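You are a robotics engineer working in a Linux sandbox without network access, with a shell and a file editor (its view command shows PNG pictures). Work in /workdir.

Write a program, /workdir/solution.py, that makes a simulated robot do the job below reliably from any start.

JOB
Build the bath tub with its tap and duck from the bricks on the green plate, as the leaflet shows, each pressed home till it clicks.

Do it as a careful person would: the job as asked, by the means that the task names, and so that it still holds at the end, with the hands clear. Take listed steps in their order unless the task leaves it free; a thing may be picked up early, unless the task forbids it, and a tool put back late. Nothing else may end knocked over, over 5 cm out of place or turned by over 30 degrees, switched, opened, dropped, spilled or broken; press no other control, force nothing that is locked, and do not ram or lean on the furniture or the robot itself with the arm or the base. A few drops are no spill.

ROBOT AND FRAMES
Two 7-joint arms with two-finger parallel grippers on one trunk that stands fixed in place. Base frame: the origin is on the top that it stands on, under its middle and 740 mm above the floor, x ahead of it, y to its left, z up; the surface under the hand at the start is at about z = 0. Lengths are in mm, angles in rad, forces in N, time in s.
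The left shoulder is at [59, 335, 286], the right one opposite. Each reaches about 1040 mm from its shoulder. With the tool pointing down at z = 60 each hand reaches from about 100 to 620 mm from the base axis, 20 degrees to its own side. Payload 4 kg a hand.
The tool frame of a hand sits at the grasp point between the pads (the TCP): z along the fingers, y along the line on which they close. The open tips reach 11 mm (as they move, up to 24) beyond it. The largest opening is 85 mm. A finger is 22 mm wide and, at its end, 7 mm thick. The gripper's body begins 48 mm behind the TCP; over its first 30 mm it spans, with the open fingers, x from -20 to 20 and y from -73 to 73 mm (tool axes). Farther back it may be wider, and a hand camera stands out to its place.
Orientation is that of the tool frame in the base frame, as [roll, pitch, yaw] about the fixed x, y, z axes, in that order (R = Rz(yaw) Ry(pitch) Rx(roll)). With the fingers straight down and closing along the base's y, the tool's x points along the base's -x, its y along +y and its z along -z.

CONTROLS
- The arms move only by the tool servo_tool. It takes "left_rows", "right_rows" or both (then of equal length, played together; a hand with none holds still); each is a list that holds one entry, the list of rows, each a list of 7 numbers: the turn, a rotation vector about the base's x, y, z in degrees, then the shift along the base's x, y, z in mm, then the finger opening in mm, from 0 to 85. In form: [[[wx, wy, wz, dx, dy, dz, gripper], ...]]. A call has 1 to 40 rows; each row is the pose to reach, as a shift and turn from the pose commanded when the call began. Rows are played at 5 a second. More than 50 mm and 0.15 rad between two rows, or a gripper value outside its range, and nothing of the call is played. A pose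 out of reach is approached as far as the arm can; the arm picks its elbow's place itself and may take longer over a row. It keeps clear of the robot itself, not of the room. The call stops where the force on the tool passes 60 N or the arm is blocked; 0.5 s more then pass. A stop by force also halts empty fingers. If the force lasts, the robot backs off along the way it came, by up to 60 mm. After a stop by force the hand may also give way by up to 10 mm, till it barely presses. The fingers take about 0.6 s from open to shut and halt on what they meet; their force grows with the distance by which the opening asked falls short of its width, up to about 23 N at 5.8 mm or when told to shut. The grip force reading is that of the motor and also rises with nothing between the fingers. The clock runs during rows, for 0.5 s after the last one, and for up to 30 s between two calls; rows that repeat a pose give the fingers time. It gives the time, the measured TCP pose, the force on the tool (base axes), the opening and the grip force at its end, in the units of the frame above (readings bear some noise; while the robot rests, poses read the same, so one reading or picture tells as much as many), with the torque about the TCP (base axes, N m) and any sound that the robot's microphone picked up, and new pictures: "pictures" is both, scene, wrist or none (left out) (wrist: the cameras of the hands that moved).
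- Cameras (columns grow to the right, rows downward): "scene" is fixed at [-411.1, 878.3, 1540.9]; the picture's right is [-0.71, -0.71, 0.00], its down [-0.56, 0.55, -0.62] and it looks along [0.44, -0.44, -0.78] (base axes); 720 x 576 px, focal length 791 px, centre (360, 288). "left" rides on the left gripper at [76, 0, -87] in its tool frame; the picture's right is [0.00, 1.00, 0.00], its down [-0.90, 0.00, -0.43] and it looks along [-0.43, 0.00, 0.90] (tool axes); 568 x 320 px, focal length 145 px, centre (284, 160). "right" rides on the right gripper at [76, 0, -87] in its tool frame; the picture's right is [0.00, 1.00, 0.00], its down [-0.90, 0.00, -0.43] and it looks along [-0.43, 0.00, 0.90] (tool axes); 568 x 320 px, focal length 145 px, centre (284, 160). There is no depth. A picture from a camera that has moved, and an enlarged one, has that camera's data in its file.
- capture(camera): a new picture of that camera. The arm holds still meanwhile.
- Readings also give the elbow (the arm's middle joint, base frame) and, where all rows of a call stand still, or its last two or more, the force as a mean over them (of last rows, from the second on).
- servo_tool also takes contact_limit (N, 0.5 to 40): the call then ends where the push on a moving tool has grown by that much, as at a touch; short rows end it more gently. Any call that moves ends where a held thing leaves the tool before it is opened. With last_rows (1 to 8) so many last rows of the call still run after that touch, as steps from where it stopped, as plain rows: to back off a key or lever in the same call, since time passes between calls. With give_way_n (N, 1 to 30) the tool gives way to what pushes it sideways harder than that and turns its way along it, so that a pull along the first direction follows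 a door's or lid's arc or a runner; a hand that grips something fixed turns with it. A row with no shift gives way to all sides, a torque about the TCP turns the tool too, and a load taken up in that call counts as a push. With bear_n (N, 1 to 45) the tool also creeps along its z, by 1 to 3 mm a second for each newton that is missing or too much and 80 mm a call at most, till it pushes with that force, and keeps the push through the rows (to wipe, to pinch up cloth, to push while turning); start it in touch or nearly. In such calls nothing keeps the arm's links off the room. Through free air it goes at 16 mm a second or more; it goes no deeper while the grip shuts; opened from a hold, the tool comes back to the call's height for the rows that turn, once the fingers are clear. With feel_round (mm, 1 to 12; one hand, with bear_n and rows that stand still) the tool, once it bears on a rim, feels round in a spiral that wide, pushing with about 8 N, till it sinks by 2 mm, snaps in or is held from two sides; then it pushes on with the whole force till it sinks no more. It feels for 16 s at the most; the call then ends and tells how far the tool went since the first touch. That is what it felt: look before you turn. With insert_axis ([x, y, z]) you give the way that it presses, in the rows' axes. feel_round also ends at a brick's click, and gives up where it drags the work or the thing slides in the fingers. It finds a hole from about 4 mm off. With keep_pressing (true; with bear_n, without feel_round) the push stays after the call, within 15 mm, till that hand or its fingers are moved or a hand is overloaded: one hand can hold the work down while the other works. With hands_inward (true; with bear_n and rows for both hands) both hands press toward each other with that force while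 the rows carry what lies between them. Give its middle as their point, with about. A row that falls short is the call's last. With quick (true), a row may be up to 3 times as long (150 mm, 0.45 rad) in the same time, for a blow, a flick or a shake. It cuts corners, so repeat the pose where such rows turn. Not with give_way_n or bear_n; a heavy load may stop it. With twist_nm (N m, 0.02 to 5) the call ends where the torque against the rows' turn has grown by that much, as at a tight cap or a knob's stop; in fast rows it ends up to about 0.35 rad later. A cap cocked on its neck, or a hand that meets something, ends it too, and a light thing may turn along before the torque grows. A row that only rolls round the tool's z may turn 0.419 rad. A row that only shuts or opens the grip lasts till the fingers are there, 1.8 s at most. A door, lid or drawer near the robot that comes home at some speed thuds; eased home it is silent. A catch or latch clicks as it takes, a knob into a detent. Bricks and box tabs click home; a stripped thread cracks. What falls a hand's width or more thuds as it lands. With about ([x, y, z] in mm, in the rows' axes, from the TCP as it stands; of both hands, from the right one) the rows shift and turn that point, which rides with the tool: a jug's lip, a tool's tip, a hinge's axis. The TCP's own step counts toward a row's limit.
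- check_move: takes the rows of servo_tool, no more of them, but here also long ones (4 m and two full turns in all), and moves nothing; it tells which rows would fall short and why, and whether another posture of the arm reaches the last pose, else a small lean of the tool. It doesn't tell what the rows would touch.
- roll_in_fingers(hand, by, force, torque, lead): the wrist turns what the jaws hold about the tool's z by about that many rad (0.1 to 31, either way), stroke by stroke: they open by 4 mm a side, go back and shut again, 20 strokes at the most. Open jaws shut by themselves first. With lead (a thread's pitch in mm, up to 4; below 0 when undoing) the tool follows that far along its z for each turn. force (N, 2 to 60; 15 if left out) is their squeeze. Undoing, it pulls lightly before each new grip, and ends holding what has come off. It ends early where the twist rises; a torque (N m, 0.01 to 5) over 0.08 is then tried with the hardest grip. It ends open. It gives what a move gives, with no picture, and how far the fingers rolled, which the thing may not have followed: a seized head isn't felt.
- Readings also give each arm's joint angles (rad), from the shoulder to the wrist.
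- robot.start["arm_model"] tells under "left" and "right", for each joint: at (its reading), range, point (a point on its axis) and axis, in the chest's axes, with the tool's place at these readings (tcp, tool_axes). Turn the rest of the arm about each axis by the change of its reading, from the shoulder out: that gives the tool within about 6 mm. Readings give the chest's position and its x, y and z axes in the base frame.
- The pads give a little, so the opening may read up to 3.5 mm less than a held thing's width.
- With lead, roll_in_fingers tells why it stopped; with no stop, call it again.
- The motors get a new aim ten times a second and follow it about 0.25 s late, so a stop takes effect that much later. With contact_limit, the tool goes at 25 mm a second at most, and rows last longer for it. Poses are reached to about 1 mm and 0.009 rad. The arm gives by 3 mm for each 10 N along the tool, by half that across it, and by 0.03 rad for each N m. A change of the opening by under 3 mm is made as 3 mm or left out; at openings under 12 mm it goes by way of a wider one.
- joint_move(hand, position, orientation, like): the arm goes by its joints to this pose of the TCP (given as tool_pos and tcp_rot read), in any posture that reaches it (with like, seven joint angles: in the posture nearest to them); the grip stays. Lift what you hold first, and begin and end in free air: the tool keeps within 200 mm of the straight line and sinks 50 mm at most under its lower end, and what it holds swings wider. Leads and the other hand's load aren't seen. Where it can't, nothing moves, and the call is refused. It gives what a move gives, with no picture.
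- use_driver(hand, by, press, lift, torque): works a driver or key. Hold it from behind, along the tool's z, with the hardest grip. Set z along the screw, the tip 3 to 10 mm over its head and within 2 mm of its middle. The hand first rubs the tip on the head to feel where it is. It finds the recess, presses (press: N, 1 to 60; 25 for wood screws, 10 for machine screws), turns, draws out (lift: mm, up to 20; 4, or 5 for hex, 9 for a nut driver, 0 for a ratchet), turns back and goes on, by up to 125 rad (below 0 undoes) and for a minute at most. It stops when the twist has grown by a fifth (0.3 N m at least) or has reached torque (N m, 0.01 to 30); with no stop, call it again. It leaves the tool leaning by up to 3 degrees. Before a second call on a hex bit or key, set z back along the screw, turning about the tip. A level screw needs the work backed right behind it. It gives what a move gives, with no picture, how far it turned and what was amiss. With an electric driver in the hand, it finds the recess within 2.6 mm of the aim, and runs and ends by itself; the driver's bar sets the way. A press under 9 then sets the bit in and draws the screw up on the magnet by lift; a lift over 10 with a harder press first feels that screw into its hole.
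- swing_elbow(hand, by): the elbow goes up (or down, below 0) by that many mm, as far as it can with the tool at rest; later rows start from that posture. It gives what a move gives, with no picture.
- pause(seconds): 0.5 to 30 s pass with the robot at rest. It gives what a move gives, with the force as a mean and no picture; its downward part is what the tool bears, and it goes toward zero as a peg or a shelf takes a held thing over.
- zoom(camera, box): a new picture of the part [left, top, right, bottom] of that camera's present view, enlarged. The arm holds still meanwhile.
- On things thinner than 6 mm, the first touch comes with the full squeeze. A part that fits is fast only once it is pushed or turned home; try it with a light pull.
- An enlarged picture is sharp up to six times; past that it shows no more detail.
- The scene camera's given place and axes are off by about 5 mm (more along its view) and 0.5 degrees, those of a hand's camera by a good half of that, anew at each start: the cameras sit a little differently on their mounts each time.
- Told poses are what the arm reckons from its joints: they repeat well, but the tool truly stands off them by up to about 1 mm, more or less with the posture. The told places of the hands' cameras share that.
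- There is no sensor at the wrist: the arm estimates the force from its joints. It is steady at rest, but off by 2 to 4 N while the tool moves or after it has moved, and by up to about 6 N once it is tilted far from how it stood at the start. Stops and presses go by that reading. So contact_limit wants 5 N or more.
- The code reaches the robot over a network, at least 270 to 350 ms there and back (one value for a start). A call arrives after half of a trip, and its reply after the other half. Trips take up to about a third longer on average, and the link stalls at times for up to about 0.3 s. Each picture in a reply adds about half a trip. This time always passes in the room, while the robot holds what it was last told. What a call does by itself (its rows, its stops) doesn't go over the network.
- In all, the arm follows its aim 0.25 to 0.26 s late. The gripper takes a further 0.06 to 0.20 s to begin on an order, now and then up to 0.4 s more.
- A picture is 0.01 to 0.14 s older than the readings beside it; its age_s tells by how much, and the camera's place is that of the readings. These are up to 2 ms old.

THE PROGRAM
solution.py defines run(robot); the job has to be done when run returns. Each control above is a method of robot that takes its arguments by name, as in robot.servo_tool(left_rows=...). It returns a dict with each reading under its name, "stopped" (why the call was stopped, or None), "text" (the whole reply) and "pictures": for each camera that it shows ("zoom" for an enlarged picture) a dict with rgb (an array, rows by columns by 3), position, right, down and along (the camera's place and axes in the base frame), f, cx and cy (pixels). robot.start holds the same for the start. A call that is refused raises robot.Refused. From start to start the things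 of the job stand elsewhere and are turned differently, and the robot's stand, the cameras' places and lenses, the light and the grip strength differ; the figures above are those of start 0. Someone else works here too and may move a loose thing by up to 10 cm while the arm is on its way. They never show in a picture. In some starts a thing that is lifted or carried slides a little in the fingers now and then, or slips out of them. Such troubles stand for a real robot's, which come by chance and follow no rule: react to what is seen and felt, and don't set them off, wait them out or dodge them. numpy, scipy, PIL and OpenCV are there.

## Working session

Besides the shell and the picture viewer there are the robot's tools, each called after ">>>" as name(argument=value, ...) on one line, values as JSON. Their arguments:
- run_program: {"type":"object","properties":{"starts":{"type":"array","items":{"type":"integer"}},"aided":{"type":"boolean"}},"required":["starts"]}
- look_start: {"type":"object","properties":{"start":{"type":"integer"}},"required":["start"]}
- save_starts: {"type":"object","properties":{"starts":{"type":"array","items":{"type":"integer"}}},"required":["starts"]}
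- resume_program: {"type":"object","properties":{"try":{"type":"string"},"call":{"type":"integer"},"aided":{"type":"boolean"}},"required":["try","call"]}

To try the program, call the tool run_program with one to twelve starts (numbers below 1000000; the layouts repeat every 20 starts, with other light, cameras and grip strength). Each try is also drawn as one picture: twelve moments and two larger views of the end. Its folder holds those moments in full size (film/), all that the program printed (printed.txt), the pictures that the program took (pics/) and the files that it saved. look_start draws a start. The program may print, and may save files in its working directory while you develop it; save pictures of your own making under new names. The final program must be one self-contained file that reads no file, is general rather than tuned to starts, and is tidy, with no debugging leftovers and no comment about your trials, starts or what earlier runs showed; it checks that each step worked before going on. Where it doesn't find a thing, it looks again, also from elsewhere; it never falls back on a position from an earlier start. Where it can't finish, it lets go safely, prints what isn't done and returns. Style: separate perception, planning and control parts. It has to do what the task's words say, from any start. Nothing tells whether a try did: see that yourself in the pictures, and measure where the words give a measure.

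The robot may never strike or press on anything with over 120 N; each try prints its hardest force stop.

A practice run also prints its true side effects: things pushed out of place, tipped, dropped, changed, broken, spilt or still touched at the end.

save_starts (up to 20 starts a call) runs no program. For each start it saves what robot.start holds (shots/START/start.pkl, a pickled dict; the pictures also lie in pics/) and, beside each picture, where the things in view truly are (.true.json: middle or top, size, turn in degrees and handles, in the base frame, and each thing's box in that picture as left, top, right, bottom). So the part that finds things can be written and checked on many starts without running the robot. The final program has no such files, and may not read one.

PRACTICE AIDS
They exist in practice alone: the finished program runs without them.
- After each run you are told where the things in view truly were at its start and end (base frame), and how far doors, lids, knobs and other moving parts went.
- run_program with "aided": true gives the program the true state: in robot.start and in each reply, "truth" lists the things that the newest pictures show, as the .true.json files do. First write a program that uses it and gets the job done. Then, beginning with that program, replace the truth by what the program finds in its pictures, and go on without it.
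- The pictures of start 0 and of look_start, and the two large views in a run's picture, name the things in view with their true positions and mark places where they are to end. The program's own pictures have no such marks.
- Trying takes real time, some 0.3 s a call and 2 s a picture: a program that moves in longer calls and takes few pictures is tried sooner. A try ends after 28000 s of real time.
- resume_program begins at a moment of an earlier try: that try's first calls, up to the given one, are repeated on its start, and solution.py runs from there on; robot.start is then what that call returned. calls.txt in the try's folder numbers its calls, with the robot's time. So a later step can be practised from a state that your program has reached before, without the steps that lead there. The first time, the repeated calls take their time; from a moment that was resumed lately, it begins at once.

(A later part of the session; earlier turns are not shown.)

```bash
cd /workdir; python dev/sum.py 017; grep -v '  \. ' runs/017_start103/log.txt | grep -v '     - ' | cut -c1-200 | sed -n 1,140p
```

```text
017_start103  m0.73 m0.21 V 0:LLssP!13 1:LLsssD 1:LLD 1:LL? <123: no pink round brick is to be had> VF!32 2:RRD 2:RRD 2:RRD 2:RRD 2:RRD 2:RRD 2:RRD 2:RRD 2:RRD 2:RRD 2:RRD 2:RRD 2:RRD 2:RRD 2:RRD 2:RRD 2:RRD 2:RRD 2:RRD 2:RRD 2:RRD 2:RRD 2:RRD 2:RRD END real 981 cpu 69 t869
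017_start104  m0.69 m0.41 V 0:LLssP!18 1:LLD 1:LLssP!14 2:LLssP!21 3:LLssP!17 4:LLssP!14 5:RRD 5:RRssP!16 6:LLssP!19 7:LLssP!24 8:RRsssP!11 9:RRssP!19 10:RRssP!10 11:RRsssP!15 12:LLssP!19 13:RRssP!11 END real 787 cpu 29 t724
017_start105  m0.44 m0.56 V 0:L <60: the pink round brick is not where it was> V 0:LLssP!10 1:LLssP!11 2:LLssP!19 3:LLssPssssP!17 4:LLssPsssssPssssPsssssP!20 5:LLssP!15 6:LLssP!21 7:LLsssPssssP!19 8:LLssP!20 9:RRssP!15 10:LLD 10:LLssPsF!25 11:LLsssP!19 12:LLssP!10 13:RRssP!12 END real 975 cpu 39 t848
017_start111  m0.18 m0.77 V 0:LLsssP!12 1:LLssP!14 2:LLsssP!21 3:LLsssP!14 4:LLssP!14 5:LLsssP!20 6:LLsssPsF!41F 7:LLsssP!24 8:LLssP!13 9:LLssP!20 10:RRsssP!15 11:LLssP!17 12:RRssP!11 13:RRsssP!10 END real 841 cpu 29 t691
017_start113  m0.83 <24: the sights of the right camera do not agree> m0.23 m0.55 V 0:LLsssP!12 1:LLssP!12 2:RRssP!18 3:RRsssP!15 4:RRsssPssssP!7 5:RRD 5:RRssP!21 6:RRssPssssP!19 7:LLssP!22 8:LLssP!25 9:LLssPsF!21 10:RRssP!9 11:LLssP!16 12:LLD 12:LLssPssssssP!22 13:RRssP!25 END real 990 cpu 34 t848
017_start114  m0.37 m0.35 V 0:LLssP!8 1:LLssP!9 2:LLssPsFFF!35!0F 3:RRsssP!22 4:RRssPsF!14 5:RRssP!20 6:RRssPsF!41F 7:LLssPsF!28 8:LLssP!11 9:LLD 9:LLsssP!17 10:RR <424: the fingers did not get down to the grey 2x3 plate> <425: the right arm did not get to its goal> V 10:RRD 10:RRssP!20 11:LLD 11:LLssP!15 12:LLssP!14 13:LLssP!13 END real 1087 cpu 39 t922
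[0 0s p0] take_stock
[10 15s p6] calibrate
[14 26s p8]   work [319.7, 29.1, -0.9] yaw-90.7 t0.4 moved [-7.48, -4.35, -4.23] r[-0.25, 0.25, -0.1] 0.79/0.81 n1425
[18 35s p10]   work [324.9, 17.4, -1.3] yaw-90.6 t0.4 moved [11.61, 5.33, -0.26] r[0.24, -0.65, 0.07] 0.86/0.69 n1434
[21 40s p12]   work [316.3, 20.9, -1.0] yaw-90.6 t0.4 moved [-3.35, -8.62, 0.3] r[-0.25, 0.05, -0.03] 0.85/0.84 n1395
[24 47s p12] MOUNT [2.58, -0.53, -8.71] r[0.31, 0.13, 0.01] plate [322.2, 23.2, 6.1] yaw-90.6 t0.0 misfit 0.73
[24 47s p12] calibrate
[29 62s p14]   work [320.7, 24.9, 3.8] yaw-90.6 t0.2 moved [-1.63, -1.47, -2.4] r[-0.13, -0.16, 0.01] 0.87/0.89 n1418
[33 70s p16]   work [325.8, 22.4, 4.0] yaw-90.6 t0.3 moved [2.43, 5.08, 0.21] r[0.36, 0.33, -0.02] 0.86/0.68 n1411
[36 76s p18]   work [322.2, 21.5, 4.0] yaw-90.6 t0.2 moved [0.95, -3.54, 0.06] r[-0.01, -0.23, -0.01] 0.80/0.86 n1395
[39 82s p18] MOUNT [-2.56, 0.9, -1.51] r[-0.22, 0.01, 0.06] plate [323.3, 23.7, 5.9] yaw-90.7 t0.0 misfit 0.21
[55 91s p32] SURVEY work [322.2, 23.6, 5.4] yaw-90.6 t0.1 board [[226.0, 359.0], [494.0, 358.0], [493.0, -358.0], [225.0, -358.0]] missing []
[55 91s p32] ===== 0 pink round brick
[55 91s p32] approach
[55 91s p32] plan left pink round brick at [351.3, 414.1, 0.0] yaw-32.9 t0.0 s0.83 direct=True open46 tool [351.3, 414.1, 31.2] yaw-32.9 t0.0
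[59 110s p34] plan left pink round brick at [351.1, 414.2, -0.9] yaw57.2 t0.0 s0.71 direct=True open46 tool [351.1, 414.2, 30.4] yaw-32.8 t0.0
[59 110s p34] pick
[63 120s p34] place
[66 124s p36]   piece [-0.1, -0.48, -0.07] r[-1.19, -0.03, 0.03] 0.71/0.64 n149
[66 124s p36]   work [323.3, 23.6, 6.1] yaw-90.7 t0.2 moved [-0.02, 1.08, 0.74] r[-0.05, 0.13, -0.09] 0.84/0.79 n536
[66 124s p36]   sight: piece in target [0.03, -1.31, 23.07] r[-1.29, -0.5, 0.23] tips in piece [0.1  0.32 8.08]
[69 127s p38]   piece [0.65, 0.19, -0.03] r[-0.0, 0.0, -0.0] 0.75/0.82 n150
[69 127s p38]   work [323.3, 23.5, 5.8] yaw-90.7 t0.2 moved [0.09, 0.01, -0.32] r[0.07, -0.02, 0.06] 0.81/0.86 n394
[69 127s p38]   sight: piece in target [0.55, -0.28, 6.06] r[-0.05, 0.05, 0.18] tips in piece [-0.55  0.12  8.11]
[70 130s p38] press 24.0
[75 135s p40]   piece [-0.24, 0.03, -0.4] r[-0.03, 0.0, -0.03] 0.76/0.82 n149
[75 135s p40]   work [324.7, 23.7, 5.6] yaw-90.5 t0.1 moved [-0.22, 1.42, -0.19] r[-0.01, -0.04, 0.21] 0.80/0.82 n356
[75 135s p40] BIAS left 0 [0.03, -0.65, -0.41] r[-0.18, 0.1, -0.06] camera at 90
[77 139s p40] secure; clicks 1
[79 139s p42]   work [324.7, 24.1, 6.2] yaw-90.4 t0.2 moved [-0.35, -0.03, 0.59] r[-0.11, -0.09, 0.01] 0.86/0.86 n683
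[79 139s p42]   piece [0.17, -0.44, -0.47] r[-0.0, 0.01, 0.14] 0.92/0.88 n168
[79 139s p42] built 1
[79 139s p42] ===== 1 pink round brick
[79 139s p42] approach
[79 139s p42] plan left pink round brick at [270.4, -156.2, 6.0] yaw7.2 t0.0 s0.83 direct=True open46 tool [270.4, -156.2, 37.2] yaw7.2 t0.0
[82 144s p44] plan left pink round brick at [271.6, -157.1, 5.3] yaw7.2 t0.0 s0.89 direct=True open46 tool [271.6, -157.1, 36.5] yaw7.2 t0.0
[82 144s p44] pick
[86 152s p44] place
[89 157s p46]   piece [-0.41, 0.17, -0.19] r[-0.0, 0.05, 0.07] 0.78/0.67 n148
[89 157s p46]   work [324.8, 24.2, 6.2] yaw-90.5 t0.2 moved [-0.12, 0.07, -0.02] r[0.39, 0.17, -0.08] 0.84/0.88 n476
[89 157s p46]   sight: piece in target [-0.6, 0.38, 43.55] r[-0.37, 0.0, 0.17] tips in piece [ 0.41 -0.17  8.19]
[93 162s p48]   piece [-0.51, 0.79, -10.3] r[5.52, 1.09, 0.42] 0.76/0.87 n141
[93 162s p48]   work [372.9, -24.6, 15.9] yaw179.6 t0.0 moved [48.32, 48.65, 9.74] r[-0.03, -0.23, -89.92] 0.65/0.71 n473
[93 162s p48]   sight: piece in target [-0.0, -0.51, 1.17] r[3.15, 5.05, 90.03] tips in piece [ 0.56  0.82 18.51]
[96 168s p50]   piece [-0.79, -0.15, -0.01] r[0.01, -0.0, -0.12] 0.77/0.91 n142
[96 168s p50]   work [372.9, -23.7, 19.4] yaw179.5 t5.0 moved [0.01, -0.92, 3.54] r[-4.75, -1.34, -0.1] 0.91/0.83 n424
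[96 168s p50]   sight: piece in target [-0.77, 0.02, 0.94] r[4.79, 1.43, 0.07] tips in piece [ 1.36  0.98 18.51]
[97 170s p50] set_down
[97 170s p50] set down at [330.0, -120.0, 6.0] yaw179.6 t0.0
[100 177s p52]   piece [0.09, -0.64, -0.16] r[0.01, 0.01, -0.03] 0.77/0.88 n138
[104 185s p52] ===== 1 pink round brick
[104 185s p52] approach
[104 185s p52] plan left pink round brick at [330.0, -119.8, 6.0] yaw179.6 t0.0 s1.00 direct=False open46 tool [330.0, -119.8, 37.2] yaw-90.4 t0.0
[107 191s p54] plan left pink round brick at [329.2, -119.8, 13.2] yaw179.4 t0.0 s0.91 direct=False open46 tool [329.2, -119.8, 44.5] yaw-90.6 t0.0
[107 191s p54] pick
[111 200s p54] set_down
[111 200s p54] set down at [330.0, -120.0, 6.0] yaw149.3 t0.0
[114 206s p56]   piece [-0.05, -0.17, -0.43] r[-0.95, -1.06, -0.27] 0.77/0.81 n148
[117 213s p56] ===== 1 pink round brick
[117 213s p56] approach
[117 213s p56] plan left pink round brick at [329.8, -121.3, 6.0] yaw149.0 t0.0 s1.00 direct=False open46 tool [329.8, -121.3, 37.2] yaw-121.0 t0.0
[120 216s p58] plan left pink round brick at [329.7, -120.9, 19.9] yaw-121.3 t0.0 s0.83 direct=False open46 tool [329.7, -120.9, 51.1] yaw-121.3 t0.0
[123 220s p60] plan None
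[123 220s p60] SETBACK in approach : no pink round brick is to be had
[123 220s p60] take_stock
[139 230s p74] SURVEY work [369.5, -146.3, 18.2] yaw148.9 t6.8 board [[494.0, 359.0], [493.0, -359.0], [225.0, -358.0], [226.0, 359.0]] missing []
[141 250s p74] secure; clicks 0
[143 250s p76]   work [371.1, -146.7, 17.8] yaw149.0 t6.6 moved [-1.5, -0.48, -0.58] r[-0.29, -0.08, 0.06] 0.81/0.87 n773
[143 250s p76]   piece [0.71, 0.12, 1.38] r[1.05, -7.23, -0.09] 0.87/0.84 n168
[143 250s p76] push_home
[145 255s p76] press 40.0
[156 270s p78]   work [372.9, -147.5, 17.6] yaw148.9 t6.8 moved [-1.86, -0.26, -0.39] r[-1.08, 0.26, -0.11] 0.82/0.84 n757
[156 270s p78]   piece [0.39, 0.02, -0.4] r[0.0, -0.02, -0.02] 0.86/0.82 n170
[156 270s p78] built 2
[156 270s p78] ===== 2 white 2x8 brick
[156 270s p78] approach
[156 270s p78] plan right white 2x8 brick at [426.7, -248.6, 6.0] yaw-129.8 t0.0 s0.82 direct=False open46 tool [408.8, -270.1, 37.2] yaw50.2 t0.0
[160 284s p80]   piece [0.87, 4.43, 0.22] r[-0.01, -0.05, -0.05] 0.84/0.87 n630
[160 284s p80] plan right white 2x8 brick at [429.6, -252.1, 6.2] yaw-129.8 t0.0 s0.85 direct=False open46 tool [411.7, -273.6, 37.5] yaw50.2 t0.0
[160 284s p80] pick
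[164 293s p80] set_down
[164 293s p80] set down at [410.0, -40.0, 6.0] yaw140.0 t0.0
[167 298s p82]   piece [-0.13, 0.19, -0.05] r[-0.03, 0.08, -0.01] 0.76/0.90 n565
[171 307s p82] ===== 2 white 2x8 brick
[171 307s p82] approach
[171 307s p82] plan right white 2x8 brick at [410.4, -40.6, 6.0] yaw139.7 t0.0 s1.00 direct=False open46 tool [410.4, -40.6, 37.2] yaw-40.3 t0.0
[174 309s p84] plan right white 2x8 brick at [409.8, -40.1, 6.0] yaw139.7 t0.0 s0.88 direct=False open46 tool [409.8, -40.1, 37.2] yaw-40.3 t0.0
[174 309s p84] pick
[178 317s p84] set_down
[178 317s p84] set down at [410.0, -40.0, 6.0] yaw-40.2 t0.0
[182 326s p86]   piece [-1.79, -0.16, -0.36] r[-0.02, 0.05, -0.1] 0.74/0.84 n470
[186 335s p86] ===== 2 white 2x8 brick
[186 335s p86] approach
[186 335s p86] plan right white 2x8 brick at [410.4, -39.6, 6.0] yaw-40.0 t0.0 s1.00 direct=False open46 tool [410.4, -39.6, 37.2] yaw140.0 t0.0
[189 337s p88] plan right white 2x8 brick at [410.6, -39.8, 5.7] yaw140.1 t0.0 s0.88 direct=False open46 tool [410.6, -39.8, 36.9] yaw140.1 t0.0
[189 337s p88] pick
[193 345s p88] set_down
[193 345s p88] set down at [410.0, -20.0, 6.0] yaw140.2 t0.0
[196 348s p90]   piece [-0.19, 0.2, -0.07] r[0.02, 0.1, -0.04] 0.75/0.92 n450
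[200 357s p90] ===== 2 white 2x8 brick
[200 357s p90] approach
[200 357s p90] plan right white 2x8 brick at [410.1, -19.4, 6.0] yaw140.5 t0.0 s1.00 direct=False open46 tool [410.1, -19.4, 37.2] yaw140.5 t0.0
[203 359s p92] plan right white 2x8 brick at [410.0, -19.7, 5.6] yaw140.4 t0.0 s0.89 direct=False open46 tool [410.0, -19.7, 36.9] yaw140.4 t0.0
[203 359s p92] pick
[207 368s p92] set_down
[207 368s p92] set down at [410.0, -20.0, 6.0] yaw-9.8 t0.0
[210 375s p94]   piece [-0.77, 0.11, 0.83] r[-0.03, 0.01, -0.07] 0.79/0.75 n450
[214 384s p94] ===== 2 white 2x8 brick
[214 384s p94] approach
[214 384s p94] plan right white 2x8 brick at [410.6, -20.0, 6.0] yaw-9.9 t0.0 s1.00 direct=False open46 tool [410.6, -20.0, 37.2] yaw-9.9 t0.0
[217 386s p96] plan right white 2x8 brick at [409.8, -19.9, 6.1] yaw-9.8 t0.0 s0.91 direct=False open46 tool [409.8, -19.9, 37.4] yaw-9.8 t0.0
[217 386s p96] pick
[221 394s p96] set_down
[221 394s p96] set down at [410.0, -20.0, 6.0] yaw-39.8 t0.0
[224 398s p98]   piece [0.2, -0.47, -0.26] r[-0.02, 0.01, -0.06] 0.75/0.81 n456
[228 407s p98] ===== 2 white 2x8 brick
[228 407s p98] approach
[228 407s p98] plan right white 2x8 brick at [410.4, -19.8, 6.0] yaw-39.8 t0.0 s1.00 direct=False open46 tool [410.4, -19.8, 37.2] yaw-39.8 t0.0
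[231 409s p100] plan right white 2x8 brick at [410.3, -19.3, 6.1] yaw140.3 t0.0 s0.88 direct=False open46 tool [410.3, -19.3, 37.4] yaw-39.7 t0.0
[231 409s p100] pick
[235 418s p100] set_down
[235 418s p100] set down at [410.0, 0.0, 6.0] yaw139.8 t0.0
[238 420s p102]   piece [-0.02, 0.08, -0.41] r[-0.03, -0.05, -0.09] 0.76/0.83 n456
[242 430s p102] ===== 2 white 2x8 brick
[242 430s p102] approach
[242 430s p102] plan right white 2x8 brick at [410.8, 0.2, 6.0] yaw139.7 t0.0 s1.00 direct=False open46 tool [410.8, 0.2, 37.2] yaw-40.3 t0.0
[245 432s p104] plan right white 2x8 brick at [410.2, -0.1, 6.4] yaw139.7 t0.0 s0.88 direct=False open46 tool [410.2, -0.1, 37.6] yaw-40.3 t0.0
[245 432s p104] pick
[249 440s p104] set_down
[249 440s p104] set down at [410.0, 0.0, 6.0] yaw109.7 t0.0
[252 444s p106]   piece [-0.71, 0.18, -0.44] r[0.02, -0.03, 0.01] 0.79/0.87 n456
[256 453s p106] ===== 2 white 2x8 brick
[256 453s p106] approach
[256 453s p106] plan right white 2x8 brick at [410.8, 0.9, 6.0] yaw110.0 t0.0 s1.00 direct=False open46 tool [410.8, 0.9, 37.2] yaw-70.0 t0.0
[259 455s p108] plan right white 2x8 brick at [409.7, 0.4, 6.3] yaw110.0 t0.0 s0.88 direct=False open46 tool [409.7, 0.4, 37.5] yaw-70.0 t0.0
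[259 455s p108] pick
[263 464s p108] set_down
[263 464s p108] set down at [410.0, 0.0, 6.0] yaw170.0 t0.0
[266 468s p110]   piece [-0.23, -0.32, 0.66] r[-0.0, -0.06, -0.09] 0.81/0.75 n454
[270 477s p110] ===== 2 white 2x8 brick
```

View /workdir/runs/017_start103/film.png

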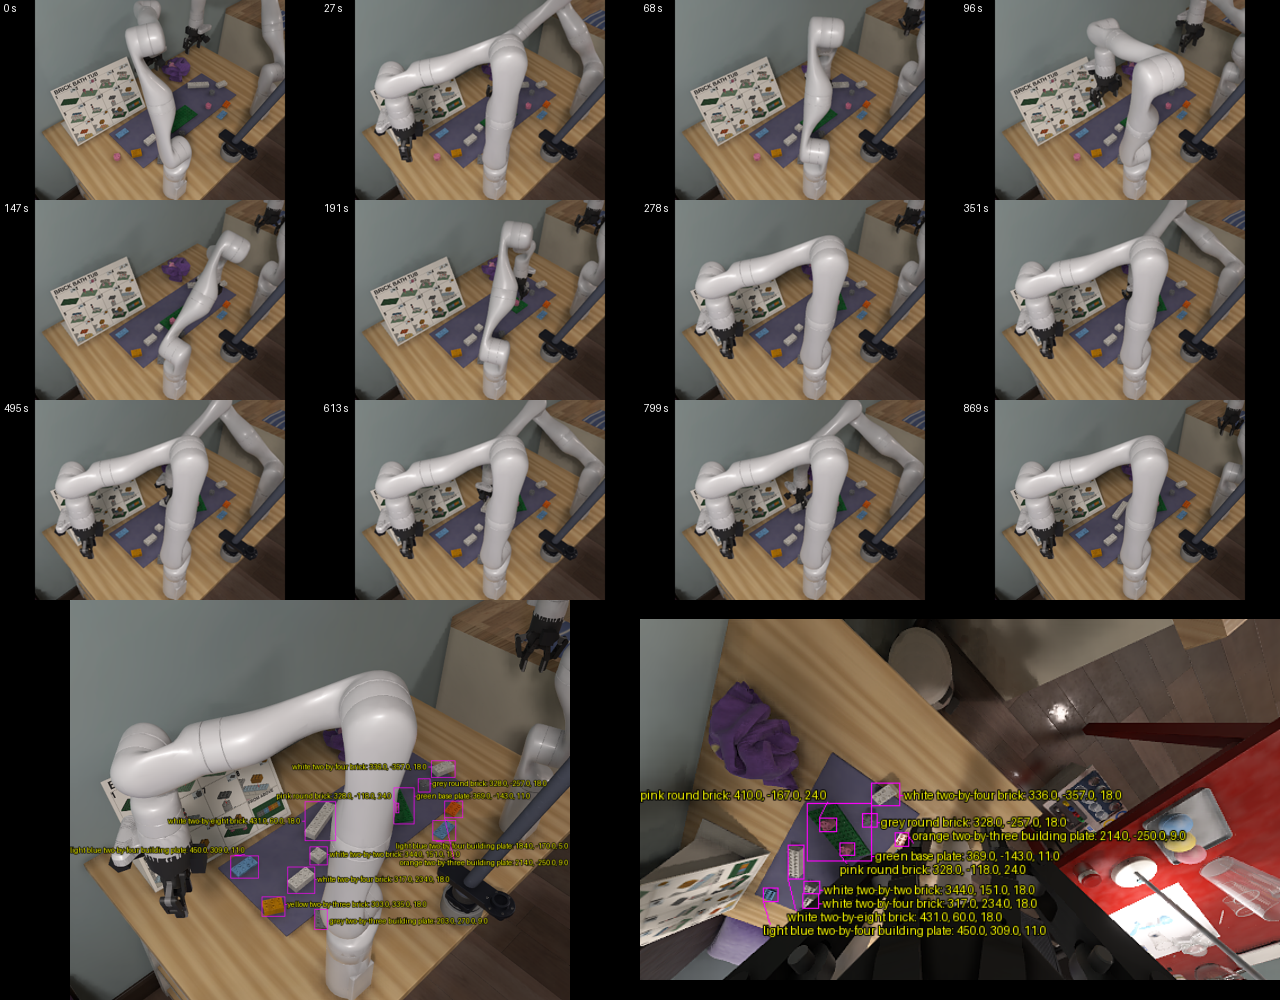

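```bash
cd /workdir; awk -F'[][ ]' '$2>=80 && $2<=124' runs/017_start103/log.txt | grep -v '     - ' | cut -c1-230; sed -n 86,98p runs/017_start103/calls.txt | cut -c1-400
```

```text
[80 144s p42]   . l 12r [-53.5, -228.1, -6.1] -> [270.2, -156.1, 86.7] yaw6.9 t0.1 F[-0.6  0.1  1.2] o46.2 g0.0   
[82 144s p44] plan left pink round brick at [271.6, -157.1, 5.3] yaw7.2 t0.0 s0.89 direct=True open46 tool [271.6, -157.1, 36.5] yaw7.2 t0.0
[82 144s p44] pick
[83 147s p44]   . l 3r [1.4, -1.0, -26.2] -> [271.5, -156.4, 60.6] yaw7.4 t0.1 F[0.2 0.5 1.8] o46.2 g0.1   
[84 149s p44]   . l 6r [0.1, -0.7, -24.1] -> [271.8, -157.7, 36.6] yaw7.3 t0.3 F[-0.2 -0.1  1.5] o46.2 g0.0   
[85 151s p44]   . l 2r [0.0, 0.0, 0.0] -> [271.9, -157.8, 36.6] yaw7.3 t0.3 F[-0.2 -0.2  1.5] o31.6 g23.4   
[86 152s p44]   . l 4r [-0.3, 0.7, 23.9] -> [271.6, -157.3, 60.8] yaw7.4 t0.4 F[ 0.   1.9 -0.1] o31.6 g23.7   
[86 152s p44] place
[87 157s p44]   . l 18r [52.9, 133.4, 26.6] -> [324.5, -23.8, 87.4] yaw-90.4 t0.2 F[-0.4  0.5 -0.1] o31.6 g24.0   [0.9, 0.6, 0.0, 1.8, -0.0, 0.7, 0.7]
[89 157s p46]   piece [-0.41, 0.17, -0.19] r[-0.0, 0.05, 0.07] 0.78/0.67 n148
[89 157s p46]   work [324.8, 24.2, 6.2] yaw-90.5 t0.2 moved [-0.12, 0.07, -0.02] r[0.39, 0.17, -0.08] 0.84/0.88 n476
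[89 157s p46]   sight: piece in target [-0.6, 0.38, 43.55] r[-0.37, 0.0, 0.17] tips in piece [ 0.41 -0.17  8.19]
[90 161s p46]   . l 12r [-0.3, -0.5, -37.7] -> [324.2, -24.0, 55.1] yaw-90.8 t0.5 F[-0.8  1.9  1.1] o28.9 g23.9 stopped in row 12 (left hand): the force on the tool changed by as much as was asked; the commanded pose now lies on t
[91 162s p46]   . l 2r [0.0, 0.0, 10.0] -> [324.2, -24.7, 65.2] yaw-90.8 t0.3 F[ 0.1  1.4 -0.4] o28.9 g23.7   
[93 162s p48]   piece [-0.51, 0.79, -10.3] r[5.52, 1.09, 0.42] 0.76/0.87 n141
[93 162s p48]   work [372.9, -24.6, 15.9] yaw179.6 t0.0 moved [48.32, 48.65, 9.74] r[-0.03, -0.23, -89.92] 0.65/0.71 n473
[93 162s p48]   sight: piece in target [-0.0, -0.51, 1.17] r[3.15, 5.05, 90.03] tips in piece [ 0.56  0.82 18.51]
[94 168s p48]   . l 16r [0.6, -2.6, 4.6] -> [324.9, -27.1, 69.5] yaw179.2 t5.6 F[0.7 1.2 0.6] o28.9 g24.0   [0.7, 0.7, -0.4, 1.7, 0.4, 0.9, 1.9]
[96 168s p50]   piece [-0.79, -0.15, -0.01] r[0.01, -0.0, -0.12] 0.77/0.91 n142
[96 168s p50]   work [372.9, -23.7, 19.4] yaw179.5 t5.0 moved [0.01, -0.92, 3.54] r[-4.75, -1.34, -0.1] 0.91/0.83 n424
[96 168s p50]   sight: piece in target [-0.77, 0.02, 0.94] r[4.79, 1.43, 0.07] tips in piece [ 1.36  0.98 18.51]
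[97 170s p50]   . l 4r [0.0, 0.0, 43.6] -> [324.4, -27.5, 112.9] yaw179.3 t5.5 F[ 0.3  1.  -0.1] o28.9 g23.5   
[97 170s p50] set_down
[97 170s p50] set down at [330.0, -120.0, 6.0] yaw179.6 t0.0
[98 177s p50]   . l 7r [4.7, -95.7, -15.3] -> [329.1, -122.8, 97.5] yaw179.3 t5.5 F[0.5 1.3 0.9] o28.9 g24.0   
[100 177s p52]   piece [0.09, -0.64, -0.16] r[0.01, 0.01, -0.03] 0.77/0.88 n138
[101 180s p52]   . l 4r [0.1, -1.1, -39.7] -> [329.5, -124.0, 58.5] yaw179.3 t6.0 F[0.1 2.3 2.2] o28.9 g24.1   
[102 182s p52]   . l 12r [-0.3, 0.1, -20.7] -> [329.4, -123.9, 54.6] yaw179.3 t6.1 F[-1.1  1.5  2.5] o28.9 g23.5 stopped in row 5 (left hand): the force on the tool changed by as much as was asked; the commanded pose now lies on t
[103 183s p52]   . l 2r [0.0, 0.0, 0.0] -> [329.4, -123.9, 54.6] yaw179.3 t6.0 F[-1.2  1.5  2. ] o41.5 g0.2   
[104 185s p52]   . l 5r [0.0, 0.0, 50.0] -> [329.2, -123.8, 104.6] yaw179.3 t5.9 F[1.2 0.6 1.2] o41.5 g0.0   
[104 185s p52] ===== 1 pink round brick
[104 185s p52] approach
[104 185s p52] plan left pink round brick at [330.0, -119.8, 6.0] yaw179.6 t0.0 s1.00 direct=False open46 tool [330.0, -119.8, 37.2] yaw-90.4 t0.0
[105 191s p52]   . l 18r [0.8, 4.0, -17.4] -> [330.2, -120.0, 87.6] yaw-90.7 t0.1 F[0.  0.3 1.4] o45.6 g0.0   [1.0, 0.7, -0.0, 1.5, 0.0, 0.9, 0.5]
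[107 191s p54] plan left pink round brick at [329.2, -119.8, 13.2] yaw179.4 t0.0 s0.91 direct=False open46 tool [329.2, -119.8, 44.5] yaw-90.6 t0.0
[107 191s p54] pick
[108 194s p54]   . l 3r [-1.0, 0.2, -19.1] -> [329.6, -119.7, 67.6] yaw-90.7 t0.1 F[-0.2  0.9  0.7] o45.6 g0.1   
[109 196s p54]   . l 6r [-0.4, -0.1, -23.1] -> [329.0, -119.6, 44.4] yaw-90.2 t0.0 F[-0.5  1.1  0.8] o45.6 g0.1   
[110 198s p54]   . l 2r [0.0, 0.0, 0.0] -> [329.0, -119.6, 44.6] yaw-90.2 t0.0 F[-0.7  1.2  0.8] o31.6 g23.8   
[111 200s p54]   . l 4r [0.2, -0.2, 23.9] -> [329.6, -119.8, 69.4] yaw-90.7 t0.1 F[ 0.2  0.3 -0.4] o31.6 g24.3   
[111 200s p54] set_down
[111 200s p54] set down at [330.0, -120.0, 6.0] yaw149.3 t0.0
[112 206s p54]   . l 9r [0.4, -0.2, 17.8] -> [329.6, -120.0, 86.8] yaw-120.4 t0.2 F[-0.4  0.2 -0.5] o31.6 g24.1   
[114 206s p56]   piece [-0.05, -0.17, -0.43] r[-0.95, -1.06, -0.27] 0.77/0.81 n148
[115 210s p56]   . l 4r [0.0, 0.6, -39.1] -> [329.3, -120.5, 51.3] yaw-120.8 t1.8 F[-0.2  1.   1.8] o31.6 g24.1 stopped in row 4 (left hand): the force on the tool changed by as much as was asked; the commanded pose now lies on th
[116 211s p56]   . l 2r [0.0, 0.0, 0.0] -> [329.3, -120.5, 51.2] yaw-120.8 t1.8 F[-0.2  0.9  1.3] o42.5 g0.0   
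[117 213s p56]   . l 5r [0.0, 0.0, 50.0] -> [329.3, -120.9, 101.6] yaw-120.8 t1.8 F[-0.3  0.3  0.3] o42.5 g0.1   
[117 213s p56] ===== 1 pink round brick
[117 213s p56] approach
[117 213s p56] plan left pink round brick at [329.8, -121.3, 6.0] yaw149.0 t0.0 s1.00 direct=False open46 tool [329.8, -121.3, 37.2] yaw-121.0 t0.0
[118 216s p56]   . l 5r [0.5, -0.4, -14.4] -> [329.9, -120.6, 86.9] yaw-120.8 t0.2 F[-0.6  0.8  1.6] o46.2 g0.0   
[120 216s p58] plan left pink round brick at [329.7, -120.9, 19.9] yaw-121.3 t0.0 s0.83 direct=False open46 tool [329.7, -120.9, 51.1] yaw-121.3 t0.0
[121 220s p58]   . l 5r [-0.2, -0.3, 14.2] -> [329.5, -121.1, 100.9] yaw-121.4 t0.4 F[-0.8  1.   1.6] o46.2 g0.1   
[123 220s p60] plan None
[123 220s p60] SETBACK in approach : no pink round brick is to be had
[123 220s p60] take_stock
[124 226s p60]   . l 22r [-40.5, 391.1, 243.1] -> [288.7, 270.1, 344.7] yaw-0.3 t0.1 F[-0.7  0.8  0.7] o85.0 g0.1   [0.5, -0.2, 0.2, 1.9, 0.0, 1.4, -0.3]
86 152.2 s servo_tool
87 156.7 s servo_tool
88 156.9 s zoom
89 157.4 s zoom
90 160.9 s servo_tool
91 162.2 s servo_tool
92 162.5 s zoom
93 162.9 s zoom
94 167.8 s servo_tool
95 168.1 s zoom
96 168.6 s zoom
97 170.5 s servo_tool
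98 176.6 s servo_tool
```

```bash
cd /workdir; cat > /tmp/bias.py <<'E'
import re,glob,sys,numpy as np
rows=[]
for f in sorted(glob.glob(f'/workdir/runs/{sys.argv[1]}_start*/log.txt')):
    out=[]
    for l in open(f):
        m=re.search(r'BIAS (\w+) (\d+) (\[.*?\]) r(\[.*?\]) camera at (\S+)',l)
        if m:
            d=np.array(eval(m[3])); a=np.radians(float(m[5]))
            c=np.array([d[0]*np.cos(a)+d[1]*np.sin(a),-d[0]*np.sin(a)+d[1]*np.cos(a),d[2]])
            rows.append([int(m[2]),*c,*eval(m[4])]); out.append(f"{m[2]}{m[1][0]}:{c[0]:.1f},{c[1]:.1f},{c[2]:.1f}")
    print(f.split('/')[3],' '.join(out))
R=np.array(rows)
for k in range(14):
    r=R[R[:,0]==k]
    if len(r): print(k,len(r),r[:,1:].mean(0).round(2),r[:,1:].std(0).round(2))
E
python /tmp/bias.py 017; awk -F'[][ ]' '$2>=418 && $2<=428' runs/017_start114/log.txt | grep -v '     - ' | cut -c1-330; grep -h joint_move runs/017*/log.txt | head -20
```

```text
017_start103 0l:-0.7,-0.0,-0.4
017_start104 0l:0.4,-0.1,0.3 1l:-0.4,0.1,-0.2 2l:0.3,-0.1,0.3 3l:-0.1,0.0,0.1 4l:-0.3,0.0,-0.3 5r:0.1,0.1,0.1 6l:0.3,0.0,0.6 7l:0.6,0.1,0.8 8r:0.1,-0.0,0.1 9r:-0.9,-0.6,-0.7 10r:-0.1,-0.0,-0.1 11r:0.0,0.0,0.2 12l:-0.1,-0.1,-0.1 13r:-0.1,-0.2,-0.4
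017_start105 0l:-0.4,0.0,-0.4 1l:-0.6,-0.1,-0.5 2l:0.0,-0.1,0.1 3l:-0.2,-0.2,-0.2 4l:0.3,0.0,0.2 5l:0.3,-0.1,0.2 6l:0.3,-0.1,0.3 7l:-0.2,0.1,-0.1 8l:-0.3,-0.1,-0.3 9r:-0.8,0.1,-0.7 11l:0.1,-0.1,0.1 12l:0.5,-0.1,0.6 13r:-0.4,0.3,-0.1
017_start111 0l:-0.5,0.1,-0.5 1l:-0.3,-0.0,-0.1 2l:-0.1,-0.2,0.1 3l:-0.2,-0.3,-0.2 4l:-0.2,-0.2,0.1 5l:-0.0,-0.1,-0.1 7l:0.1,-0.0,0.3 8l:-0.6,0.1,-0.8 9l:-0.9,0.3,-0.5 10r:0.3,0.3,-0.2 11l:-0.3,-0.2,-0.2 12r:-0.2,-0.2,-0.2 13r:-0.5,-0.0,-0.2
017_start113 0l:0.1,0.0,0.3 1l:-0.5,-0.1,-0.4 2r:-0.2,-0.1,0.0 3r:-0.4,0.0,-0.2 4r:-0.2,-0.0,-0.2 5r:-0.1,-0.1,0.0 6r:0.0,-0.2,-0.0 7l:0.1,0.1,0.1 8l:0.4,0.3,-0.0 10r:-0.1,-0.2,-0.2 11l:-0.3,0.0,-0.2 12l:-0.6,-0.0,-0.6 13r:-0.4,0.1,-0.2
017_start114 0l:-0.0,-0.1,-0.1 1l:-0.7,0.0,-0.5 3r:0.4,-0.1,0.3 5r:0.5,-0.1,0.4 8l:-1.1,-0.2,-0.7 9l:-0.3,0.0,-0.5 10r:-0.1,-0.3,-0.4 11l:0.3,-0.2,0.2 12l:-0.2,-0.1,-0.3 13l:-0.3,-0.0,-0.4
0 6 [-0.19  0.   -0.13  0.02  0.21 -0.05] [0.36 0.05 0.32 0.18 0.2  0.12]
1 5 [-0.47  0.   -0.35 -0.01 -0.   -0.02] [0.14 0.07 0.15 0.15 0.11 0.14]
2 4 [ 0.02 -0.1   0.12 -0.33  0.15 -0.01] [0.19 0.05 0.11 0.09 0.11 0.04]
3 5 [-0.1  -0.1  -0.06 -0.04 -0.01  0.01] [0.29 0.13 0.21 0.2  0.29 0.09]
4 4 [-0.08 -0.03 -0.07  0.04  0.07 -0.16] [0.26 0.08 0.22 0.13 0.23 0.11]
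5 5 [ 0.13 -0.04  0.12 -0.1  -0.07 -0.07] [0.21 0.08 0.15 0.28 0.13 0.08]
6 3 [ 0.22 -0.07  0.28 -0.14  0.13 -0.06] [0.14 0.08 0.24 0.12 0.12 0.06]
7 4 [ 0.16  0.07  0.25 -0.    0.12 -0.01] [0.28 0.05 0.33 0.19 0.16 0.09]
8 5 [-0.28 -0.01 -0.34 -0.16  0.09  0.06] [0.52 0.15 0.36 0.2  0.23 0.15]
9 4 [-0.71 -0.03 -0.58  0.26  0.31  0.04] [0.26 0.33 0.11 1.01 0.37 0.24]
10 4 [ 0.01 -0.03 -0.21 -0.25  0.04 -0.02] [0.18 0.22 0.11 0.07 0.11 0.3 ]
11 5 [-0.04 -0.08  0.02 -0.05 -0.01 -0.05] [0.24 0.09 0.17 0.05 0.19 0.12]
12 5 [-0.15 -0.09 -0.15 -0.05 -0.02 -0.03] [0.34 0.06 0.39 0.05 0.14 0.06]
13 5 [-0.33  0.05 -0.28  0.42 -0.13 -0.07] [0.16 0.17 0.11 0.62 0.8  0.3 ]
[418 658s p150]   . l 27r [-85.1, 570.8, 160.2] -> [249.1, 559.8, 329.9] yaw48.5 t0.4 F[ 1.5  0.9 -1.8] o46.4 g0.0   [-0.5, -0.0, 0.4, 1.8, 0.0, 1.4, 0.0]
[419 667s p150]   . r 40r [-90.2, 843.9, -253.7] -> [161.1, 283.7, 75.9] yaw-23.9 t0.4 F[ 0.  -2.4  1.8] o62.9 g0.0   [1.1, 1.1, -0.7, 1.1, 0.6, 1.2, -2.2]
[420 668s p150]   . r 2r [-1.2, 0.7, -3.3] -> [160.7, 284.2, 73.1] yaw-23.4 t0.3 F[-0.3 -0.6  2.4] o62.9 g0.0   
[422 668s p152] plan right grey 2x3 plate at [160.1, 284.3, -0.3] yaw-113.1 t0.0 s0.68 direct=False open62 tool [160.1, 284.3, 22.3] yaw-23.1 t0.0
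[422 668s p152] pick
[423 670s p152]   . r 3r [-0.6, 0.1, -26.8] -> [159.8, 284.2, 68.6] yaw-23.4 t0.3 F[-1.  -0.3  2.4] o62.9 g0.0   
[424 675s p152]   . r 3r [0.3, 0.1, -22.3] -> [160.4, 283.6, 46.2] yaw-23.3 t0.2 F[-1.3 -0.1  2.3] o62.9 g0.1   
[424 675s p152] SETBACK in pick : the fingers did not get down to the grey 2x3 plate
[424 675s p152] take_stock
[425 676s p152]   . r 28r [128.6, -553.6, 297.8] -> [160.4, 283.7, 46.3] yaw-23.3 t0.2 F[-1.3  0.   2.4] o85.0 g0.1   [1.8, 1.1, 0.9, 1.1, -0.8, 1.2, -1.4]
[425 676s p152] SETBACK in take_stock : the right arm did not get to its goal
[425 676s p152] take_stock
[426 683s p152]   . r 28r [128.6, -553.7, 297.7] -> [288.7, -269.7, 343.5] yaw0.0 t0.0 F[0.8 0.1 2.3] o85.0 g0.0   [1.5, -0.4, 0.8, 1.9, 0.3, 1.5, -0.7]
[427 687s p152]   . l 14r [39.9, -289.8, 14.1] -> [289.3, 269.9, 344.7] yaw0.1 t0.4 F[ 0.9  2.1 -0.1] o85.0 g0.0   [0.0, -0.2, -0.2, 1.9, -0.0, 1.4, -0.2]
[12 29s p6]   . joint_move left [249.2, 559.7, 330.2] yaw48.5 t0.5 [-0.7, -0.0, 0.2, 1.8, -0.0, 1.4, 0.0] 
[382 582s p184]   . joint_move left [249.7, 559.3, 329.6] yaw48.6 t0.3 [-0.7, -0.0, 0.2, 1.8, 0.0, 1.4, 0.0] 
[482 777s p180]   . joint_move right [250.1, -559.9, 330.2] yaw-48.6 t0.3 [-0.7, -0.0, 0.2, 1.8, 0.0, 1.4, 0.0] 
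```

```bash
cd /workdir; seg(){ awk -v a="===== $2 " -v b="===== $3 " 'index($0,a){f=1} index($0,b){f=0} f' runs/$1/log.txt | awk '/ place/{g=1} g' | grep -v '   work\|   piece' | sed 's/yaw[^ ]* //; s/ g[0-9.]* / /' | cut -c1-150; }; seg 017_start111 6 7;  seg 017_start114 2 3
```

```text
[218 341s p102] place
[219 345s p102]   . l 18r [-111.7, -326.4, 64.9] -> [348.1, 6.9, 119.6] t0.1 F[-0.9 -0.5 -1.4] o31.6   [0.9, 0.5, 0.1, 1.8, -0.0, 0.8, -1.3]
[221 345s p104]   sight: piece in target [1.18, 0.59, 24.38] r[-0.05, -0.05, -0.66] tips in piece [-0.8  -0.11  1.68]
[222 349s p104]   . l 7r [0.7, 1.1, -18.5] -> [349.3, 8.7, 100.9] t0.1 F[-0.6 -0.8  2.7] o31.6   
[224 349s p106]   sight: piece in target [-0.68, -0.04, 5.97] r[-0.04, 0.01, 0.21] tips in piece [-0.86 -0.74  1.29]
[225 351s p106]   . l 3r [-0.6, -0.4, -0.1] -> [348.2, 8.0, 100.6] t0.1 F[-1.2 -1.1  2.4] o31.6   
[227 351s p108]   sight: piece in target [0.75, 0.02, 5.75] r[-0.04, -0.02, 0.21] tips in piece [-0.9  -0.75  1.5 ]
[228 354s p108]   . l 2r [0.6, 0.4, -1.1] -> [349.1, 8.3, 99.5] t0.1 F[-2.4 -0.5  1.9] o31.6   
[228 354s p108] press 24.0
[229 356s p108]   . l 6r [0.0, 0.0, -6.0] -> [349.5, 7.9, 98.5] t0.2 F[-3.7  1.2 12.2] o31.6   
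[230 357s p108]   . l 4r [0.0, 0.0, -3.4] -> [349.5, 7.8, 98.4] t0.2 F[-4.   3.  18.3] o31.6   
[231 359s p108]   . l 3r [0.0, 0.0, -2.0] -> [349.6, 7.7, 98.3] t0.3 F[-4.8  4.  22.4] o31.6   
[232 360s p108]   . l 3r [0.0, 0.0, -2.0] -> [349.6, 7.5, 92.5] t0.3 F[-1.6  2.4 15.1] o31.6   
[233 362s p108]   . l 4r [0.0, 0.0, 6.4] -> [349.2, 8.3, 92.5] t0.3 F[-0.3  0.6  1.8] o31.6   
[235 362s p110]   sight: piece in target [-0.52, 0.11, 2.53] r[0.05, 0.08, 0.12] tips in piece [-0.12 -0.6  -3.7 ]
[236 365s p110]   . l 2r [0.0, 0.0, 0.0] -> [349.2, 8.1, 92.4] t0.3 F[-0.4  0.3  1.3] o46.0   
[237 366s p110]   . l 5r [0.0, 0.0, 50.0] -> [348.7, 8.1, 142.7] t0.3 F[-1.2 -0.2 -0.6] o46.0   
[237 366s p110] secure; clicks 0
[239 366s p112] push_home
[240 370s p112]   . l 2r [0.0, 0.0, 0.0] -> [348.7, 8.2, 142.4] t0.3 F[-1.2 -0.3 -0.6] o0.0   
[241 372s p112]   . l 4r [14.0, 7.4, -31.3] -> [363.3, 15.7, 111.5] t0.2 F[-2.8  0.   1.1] o0.0   
[241 372s p112] press 40.0
[242 374s p112]   . l 6r [0.0, 0.0, -6.0] -> [363.3, 15.6, 106.5] t0.3 F[-0.5 -0.2  3.4] o0.0   
[243 376s p112]   . l 6r [0.0, 0.0, -6.0] -> [363.9, 15.1, 105.7] t0.4 F[-0.9  2.1 14.8] o0.0   
[244 378s p112]   . l 6r [0.0, 0.0, -6.0] -> [364.0, 14.9, 105.5] t0.5 F[-3.3  4.9 26. ] o0.0   
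[245 380s p112]   . l 5r [0.0, 0.0, -3.8] -> [363.9, 14.7, 104.6] t0.5 F[-4.8  5.9 32. ] o0.0   
[246 382s p112]   . l 3r [0.0, 0.0, -2.3] -> [363.9, 14.6, 104.3] t0.5 F[-5.9  6.6 36.2] o0.0   
[247 383s p112]   . l 3r [0.0, 0.0, -2.0] -> [364.0, 14.4, 104.1] t0.5 F[-6.5  7.8 40.9] o0.0  click 
[248 384s p112]   . l 4r [0.0, 0.0, 18.6] -> [363.1, 15.3, 104.7] t0.2 F[ 0.2 -0.8  3.7] o0.0   
[249 386s p112]   . l 2r [-0.4, 0.3, 10.4] -> [362.3, 15.8, 113.8] t0.2 F[-0.6 -1.3  0.2] o0.0   
[250 388s p112]   . l 4r [-27.3, -16.3, -2.7] -> [335.3, -0.0, 111.2] t0.3 F[ 0.  -0.4  2.4] o0.0   
[250 388s p112] press 40.0
[251 390s p112]   . l 6r [0.0, 0.0, -6.0] -> [335.3, -0.2, 105.8] t0.3 F[ 0.1 -0.5  2.3] o0.0   
[252 392s p112]   . l 6r [0.0, 0.0, -6.0] -> [335.5, -0.3, 104.5] t0.2 F[-1.5  1.9 12.8] o0.0   
[253 394s p112]   . l 6r [0.0, 0.0, -6.0] -> [335.7, -0.5, 104.3] t0.3 F[-3.8  5.1 25.7] o0.0   
[254 396s p112]   . l 5r [0.0, 0.0, -4.2] -> [335.8, -0.7, 104.3] t0.4 F[-5.   5.6 33.7] o0.0   
[255 397s p112]   . l 3r [0.0, 0.0, -2.2] -> [335.9, -0.8, 104.2] t0.4 F[-5.6  6.6 37.8] o0.0   
[256 399s p112]   . l 3r [0.0, 0.0, -2.0] -> [336.1, -1.2, 104.4] t0.6 F[-5.1  8.1 41.8] o0.0   
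[257 400s p112]   . l 4r [0.0, 0.0, 19.6] -> [335.4, -0.2, 105.0] t0.2 F[ 1.  -1.   3.1] o0.0   
[258 402s p112]   . l 2r [-0.4, -0.3, 10.1] -> [335.3, -0.5, 114.3] t0.2 F[-0.4 -1.1  0.3] o0.0   
[259 403s p112]   . l 4r [13.4, 8.6, 28.4] -> [348.0, 8.1, 143.2] t0.7 F[-0.7 -1.9  1. ] o0.0   
[260 405s p112]   . l 2r [0.0, 0.0, 0.0] -> [347.9, 8.1, 142.9] t0.7 F[-0.8 -2.   1. ] o45.6   
[262 405s p114] built 7
[109 181s p54] place
[110 185s p54]   . l 17r [19.9, 210.8, 26.4] -> [400.4, -3.3, 86.6] t0.2 F[ 1.6 -0.1 -1.5] o31.5   [0.9, 0.7, 0.1, 1.7, -0.1, 0.8, -0.8]
[112 185s p56]   sight: piece in target [-0.94, -0.52, 23.48] r[-0.09, 0.12, -0.28] tips in piece [0.78 0.4  8.62]
[113 188s p56]   . l 7r [0.9, 0.6, -17.6] -> [400.7, -2.4, 69.1] t0.2 F[ 0.1  0.8 -1.5] o31.5   
[115 188s p58]   sight: piece in target [-0.17, 0.39, 5.89] r[-0.22, 0.03, -0.27] tips in piece [0.42 0.4  8.68]
[116 191s p58]   . l 2r [0.2, -0.4, -1.2] -> [401.6, -3.1, 67.9] t0.2 F[-0.3  1.1 -1.4] o31.5   
[116 191s p58] press 24.0
[117 193s p58]   . l 6r [0.0, 0.0, -6.0] -> [401.3, -3.6, 67.0] t0.1 F[-2.1  3.1  8.8] o31.5   
[118 194s p58]   . l 4r [0.0, 0.0, -3.4] -> [401.4, -3.8, 66.7] t0.3 F[-2.7  3.5 13.9] o31.5   
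[119 196s p58]   . l 3r [0.0, 0.0, -2.2] -> [401.6, -3.9, 66.3] t0.3 F[-3.6  4.7 18.1] o31.5   
[120 197s p58]   . l 3r [0.0, 0.0, -2.0] -> [402.0, -4.1, 64.7] t0.3 F[-3.8  4.7 19.5] o31.5   
[121 198s p58]   . l 3r [0.0, 0.0, -2.0] -> [402.2, -4.0, 62.8] t0.2 F[-3.7  5.  20.1] o31.5   
[122 200s p58]   . l 3r [0.0, 0.0, -2.0] -> [402.2, -4.2, 62.2] t0.4 F[-3.5  4.4 21.4] o31.5   
[123 201s p58]   . l 4r [0.0, 0.0, 11.9] -> [401.1, -2.6, 61.8] t0.2 F[ 0.9  1.4 -0.2] o31.5   
[125 201s p60]   sight: piece in target [-0.2, -0.43, 3.19] r[-0.14, -0.21, 0.16] tips in piece [1.31 0.74 4.01]
[126 204s p60]   . l 2r [0.0, 0.0, 0.0] -> [401.0, -2.6, 61.7] t0.2 F[ 0.7  1.6 -0.1] o45.6   
[127 206s p60]   . l 5r [0.0, 0.0, 50.0] -> [401.8, -2.9, 112.0] t0.2 F[-0.1  1.2 -1.1] o45.6   
[127 206s p60] secure; clicks 0
[129 206s p62] push_home
[130 209s p62]   . l 2r [0.0, 0.0, 0.0] -> [401.7, -2.9, 111.8] t0.2 F[-0.1  1.2 -1.1] o0.0   
[131 212s p62]   . l 5r [-49.3, -6.1, -26.8] -> [351.5, -9.4, 85.2] t0.3 F[1.3 1.6 0.1] o0.0   
[131 212s p62] press 40.0
[132 214s p62]   . l 6r [0.0, 0.0, -6.0] -> [351.8, -9.6, 81.5] t0.3 F[-0.4  2.7  5. ] o0.0   
[133 216s p62]   . l 6r [0.0, 0.0, -6.0] -> [351.9, -11.1, 79.1] t0.1 F[-0.9  2.2 11.6] o0.0   
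[134 218s p62]   . l 6r [0.0, 0.0, -6.0] -> [351.9, -11.0, 78.9] t0.3 F[-3.3  5.2 23.8] o0.0   
[135 220s p62]   . l 5r [0.0, 0.0, -4.1] -> [352.0, -11.2, 78.7] t0.6 F[-6.9  8.1 32.7] o0.0   
[136 221s p62]   . l 3r [0.0, 0.0, -2.0] -> [352.1, -11.2, 78.7] t0.7 F[-7.1  8.3 36.3] o0.0   
[137 222s p62]   . l 3r [0.0, 0.0, -2.0] -> [352.2, -11.4, 78.6] t0.7 F[-7.9  9.4 40.5] o0.0   
[138 224s p62]   . l 4r [0.0, 0.0, 19.5] -> [352.0, -9.9, 79.2] t0.1 F[0.5 0.6 1.8] o0.0   
[139 225s p62]   . l 2r [0.4, 0.9, 9.8] -> [352.5, -7.8, 88.1] t0.2 F[ 1.4  1.7 -2.2] o0.0   
[140 230s p62]   . l 8r [95.2, 10.7, -3.0] -> [447.6, 2.5, 85.7] t0.1 F[-0.3  0.6  0.2] o0.0   
[140 230s p62] press 40.0
[141 232s p62]   . l 6r [0.0, 0.0, -6.0] -> [447.6, 2.0, 81.6] t0.2 F[1.  2.  3.4] o0.0   
[142 234s p62]   . l 6r [0.0, 0.0, -6.0] -> [448.6, 1.4, 79.1] t0.3 F[-1.   3.7 10.9] o0.0   
[143 236s p62]   . l 6r [0.0, 0.0, -6.0] -> [448.6, 1.4, 79.0] t0.4 F[-2.5  4.4 18.9] o0.0   
[144 238s p62]   . l 6r [0.0, 0.0, -5.3] -> [448.8, 1.4, 78.8] t0.6 F[-5.7  7.3 30. ] o0.0   
[145 240s p62]   . l 4r [0.0, 0.0, -2.6] -> [449.0, 1.4, 78.7] t0.5 F[-6.6  8.3 34.2] o0.0   
[146 241s p62]   . l 3r [0.0, 0.0, -2.0] -> [449.2, 1.5, 78.6] t0.8 F[-7.9  9.2 38.5] o0.0   
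[147 242s p62]   . l 3r [0.0, 0.0, -2.0] -> [449.4, 1.3, 78.6] t0.6 F[-7.9 11.  42.2] o0.0   
[148 244s p62]   . l 4r [0.0, 0.0, 22.8] -> [447.6, 2.9, 78.9] t0.1 F[ 1.3  0.8 -0.6] o0.0   
[149 245s p62]   . l 2r [0.1, 0.0, 10.2] -> [448.0, 2.8, 88.9] t0.1 F[ 0.2  0.4 -1.9] o0.0   
[150 247s p62]   . l 5r [-46.2, -5.7, 23.1] -> [401.7, -3.3, 112.2] t0.5 F[ 1.6  3.4 -0.4] o0.0   
[151 249s p62]   . l 2r [0.0, 0.0, 0.0] -> [401.8, -3.3, 111.8] t0.4 F[ 1.6  3.4 -0.4] o46.0   
[153 249s p64] push_home
[154 251s p64]   . l 2r [0.0, 0.0, 0.0] -> [401.8, -3.3, 111.8] t0.4 F[ 1.6  3.4 -0.4] o0.0   
[155 254s p64]   . l 5r [-50.1, -4.2, -26.8] -> [351.2, -7.7, 84.9] t0.3 F[ 1.4  2.3 -0.6] o0.0   
[155 254s p64] press 40.0
[156 256s p64]   . l 6r [0.0, 0.0, -6.0] -> [351.3, -7.2, 79.5] t0.2 F[1.8 1.6 0.2] o0.0   
[157 258s p64]   . l 6r [0.0, 0.0, -6.0] -> [351.3, -7.7, 78.8] t0.2 F[-0.7  4.2 12.1] o0.0   
[158 260s p64]   . l 6r [0.0, 0.0, -6.0] -> [351.7, -8.1, 78.4] t0.4 F[-2.9  6.6 23.1] o0.0   
[159 262s p64]   . l 5r [0.0, 0.0, -4.1] -> [351.9, -8.5, 78.5] t0.5 F[-3.5  7.9 30.9] o0.0   
[160 264s p64]   . l 3r [0.0, 0.0, -2.1] -> [352.0, -8.9, 78.4] t0.5 F[-4.3  8.8 35.1] o0.0  click, pop 
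[161 265s p64]   . l 4r [0.0, 0.0, 17.7] -> [351.2, -7.7, 78.7] t0.2 F[1.2 1.1 0.4] o0.0  click 
[162 266s p64]   . l 2r [0.5, 0.2, 10.3] -> [351.8, -6.9, 88.6] t0.4 F[ 0.3  1.7 -1.3] o0.0   
[163 271s p64]   . l 8r [95.2, 10.6, -3.6] -> [447.4, 3.4, 84.8] t0.2 F[ 0.6  1.2 -0.6] o0.0   
[163 271s p64] press 40.0
[164 273s p64]   . l 6r [0.0, 0.0, -6.0] -> [447.4, 3.7, 79.3] t0.2 F[ 0.6  2.2 -0.2] o0.0   
[165 275s p64]   . l 6r [0.0, 0.0, -6.0] -> [448.0, 3.2, 78.7] t0.3 F[-0.6  2.7  8.3] o0.0   
[166 277s p64]   . l 6r [0.0, 0.0, -6.0] -> [448.2, 3.1, 78.4] t0.4 F[-2.8  6.4 19.5] o0.0   
[167 279s p64]   . l 6r [0.0, 0.0, -5.0] -> [448.5, 2.6, 78.5] t0.5 F[-5.4  8.8 30.1] o0.0   
[168 281s p64]   . l 3r [0.0, 0.0, -2.3] -> [448.6, 2.5, 78.4] t0.7 F[-6.   7.4 31.9] o0.0   
[169 282s p64]   . l 3r [0.0, 0.0, -2.0] -> [448.8, 2.4, 78.4] t0.9 F[-6.3  9.3 35.8] o0.0   
[170 283s p64]   . l 3r [0.0, 0.0, -2.0] -> [448.9, 2.3, 78.4] t0.9 F[-7.3 10.1 39.5] o0.0   
[171 285s p64]   . l 4r [0.0, 0.0, 22.9] -> [446.7, 3.1, 78.6] t0.2 F[ 0.7  1.2 -0.2] o0.0   
[172 286s p64]   . l 2r [0.3, 0.6, 10.4] -> [446.7, 4.0, 89.2] t0.2 F[ 0.6  1.3 -0.7] o0.0   
[173 288s p64]   . l 5r [-44.9, -6.9, 22.8] -> [402.1, -2.4, 112.3] t0.1 F[ 0.7  1.2 -0.8] o0.0   
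[174 290s p64]   . l 2r [0.0, 0.0, 0.0] -> [401.9, -2.8, 112.0] t0.3 F[ 0.7  0.3 -1.2] o45.6   
[176 290s p66] built 3
```

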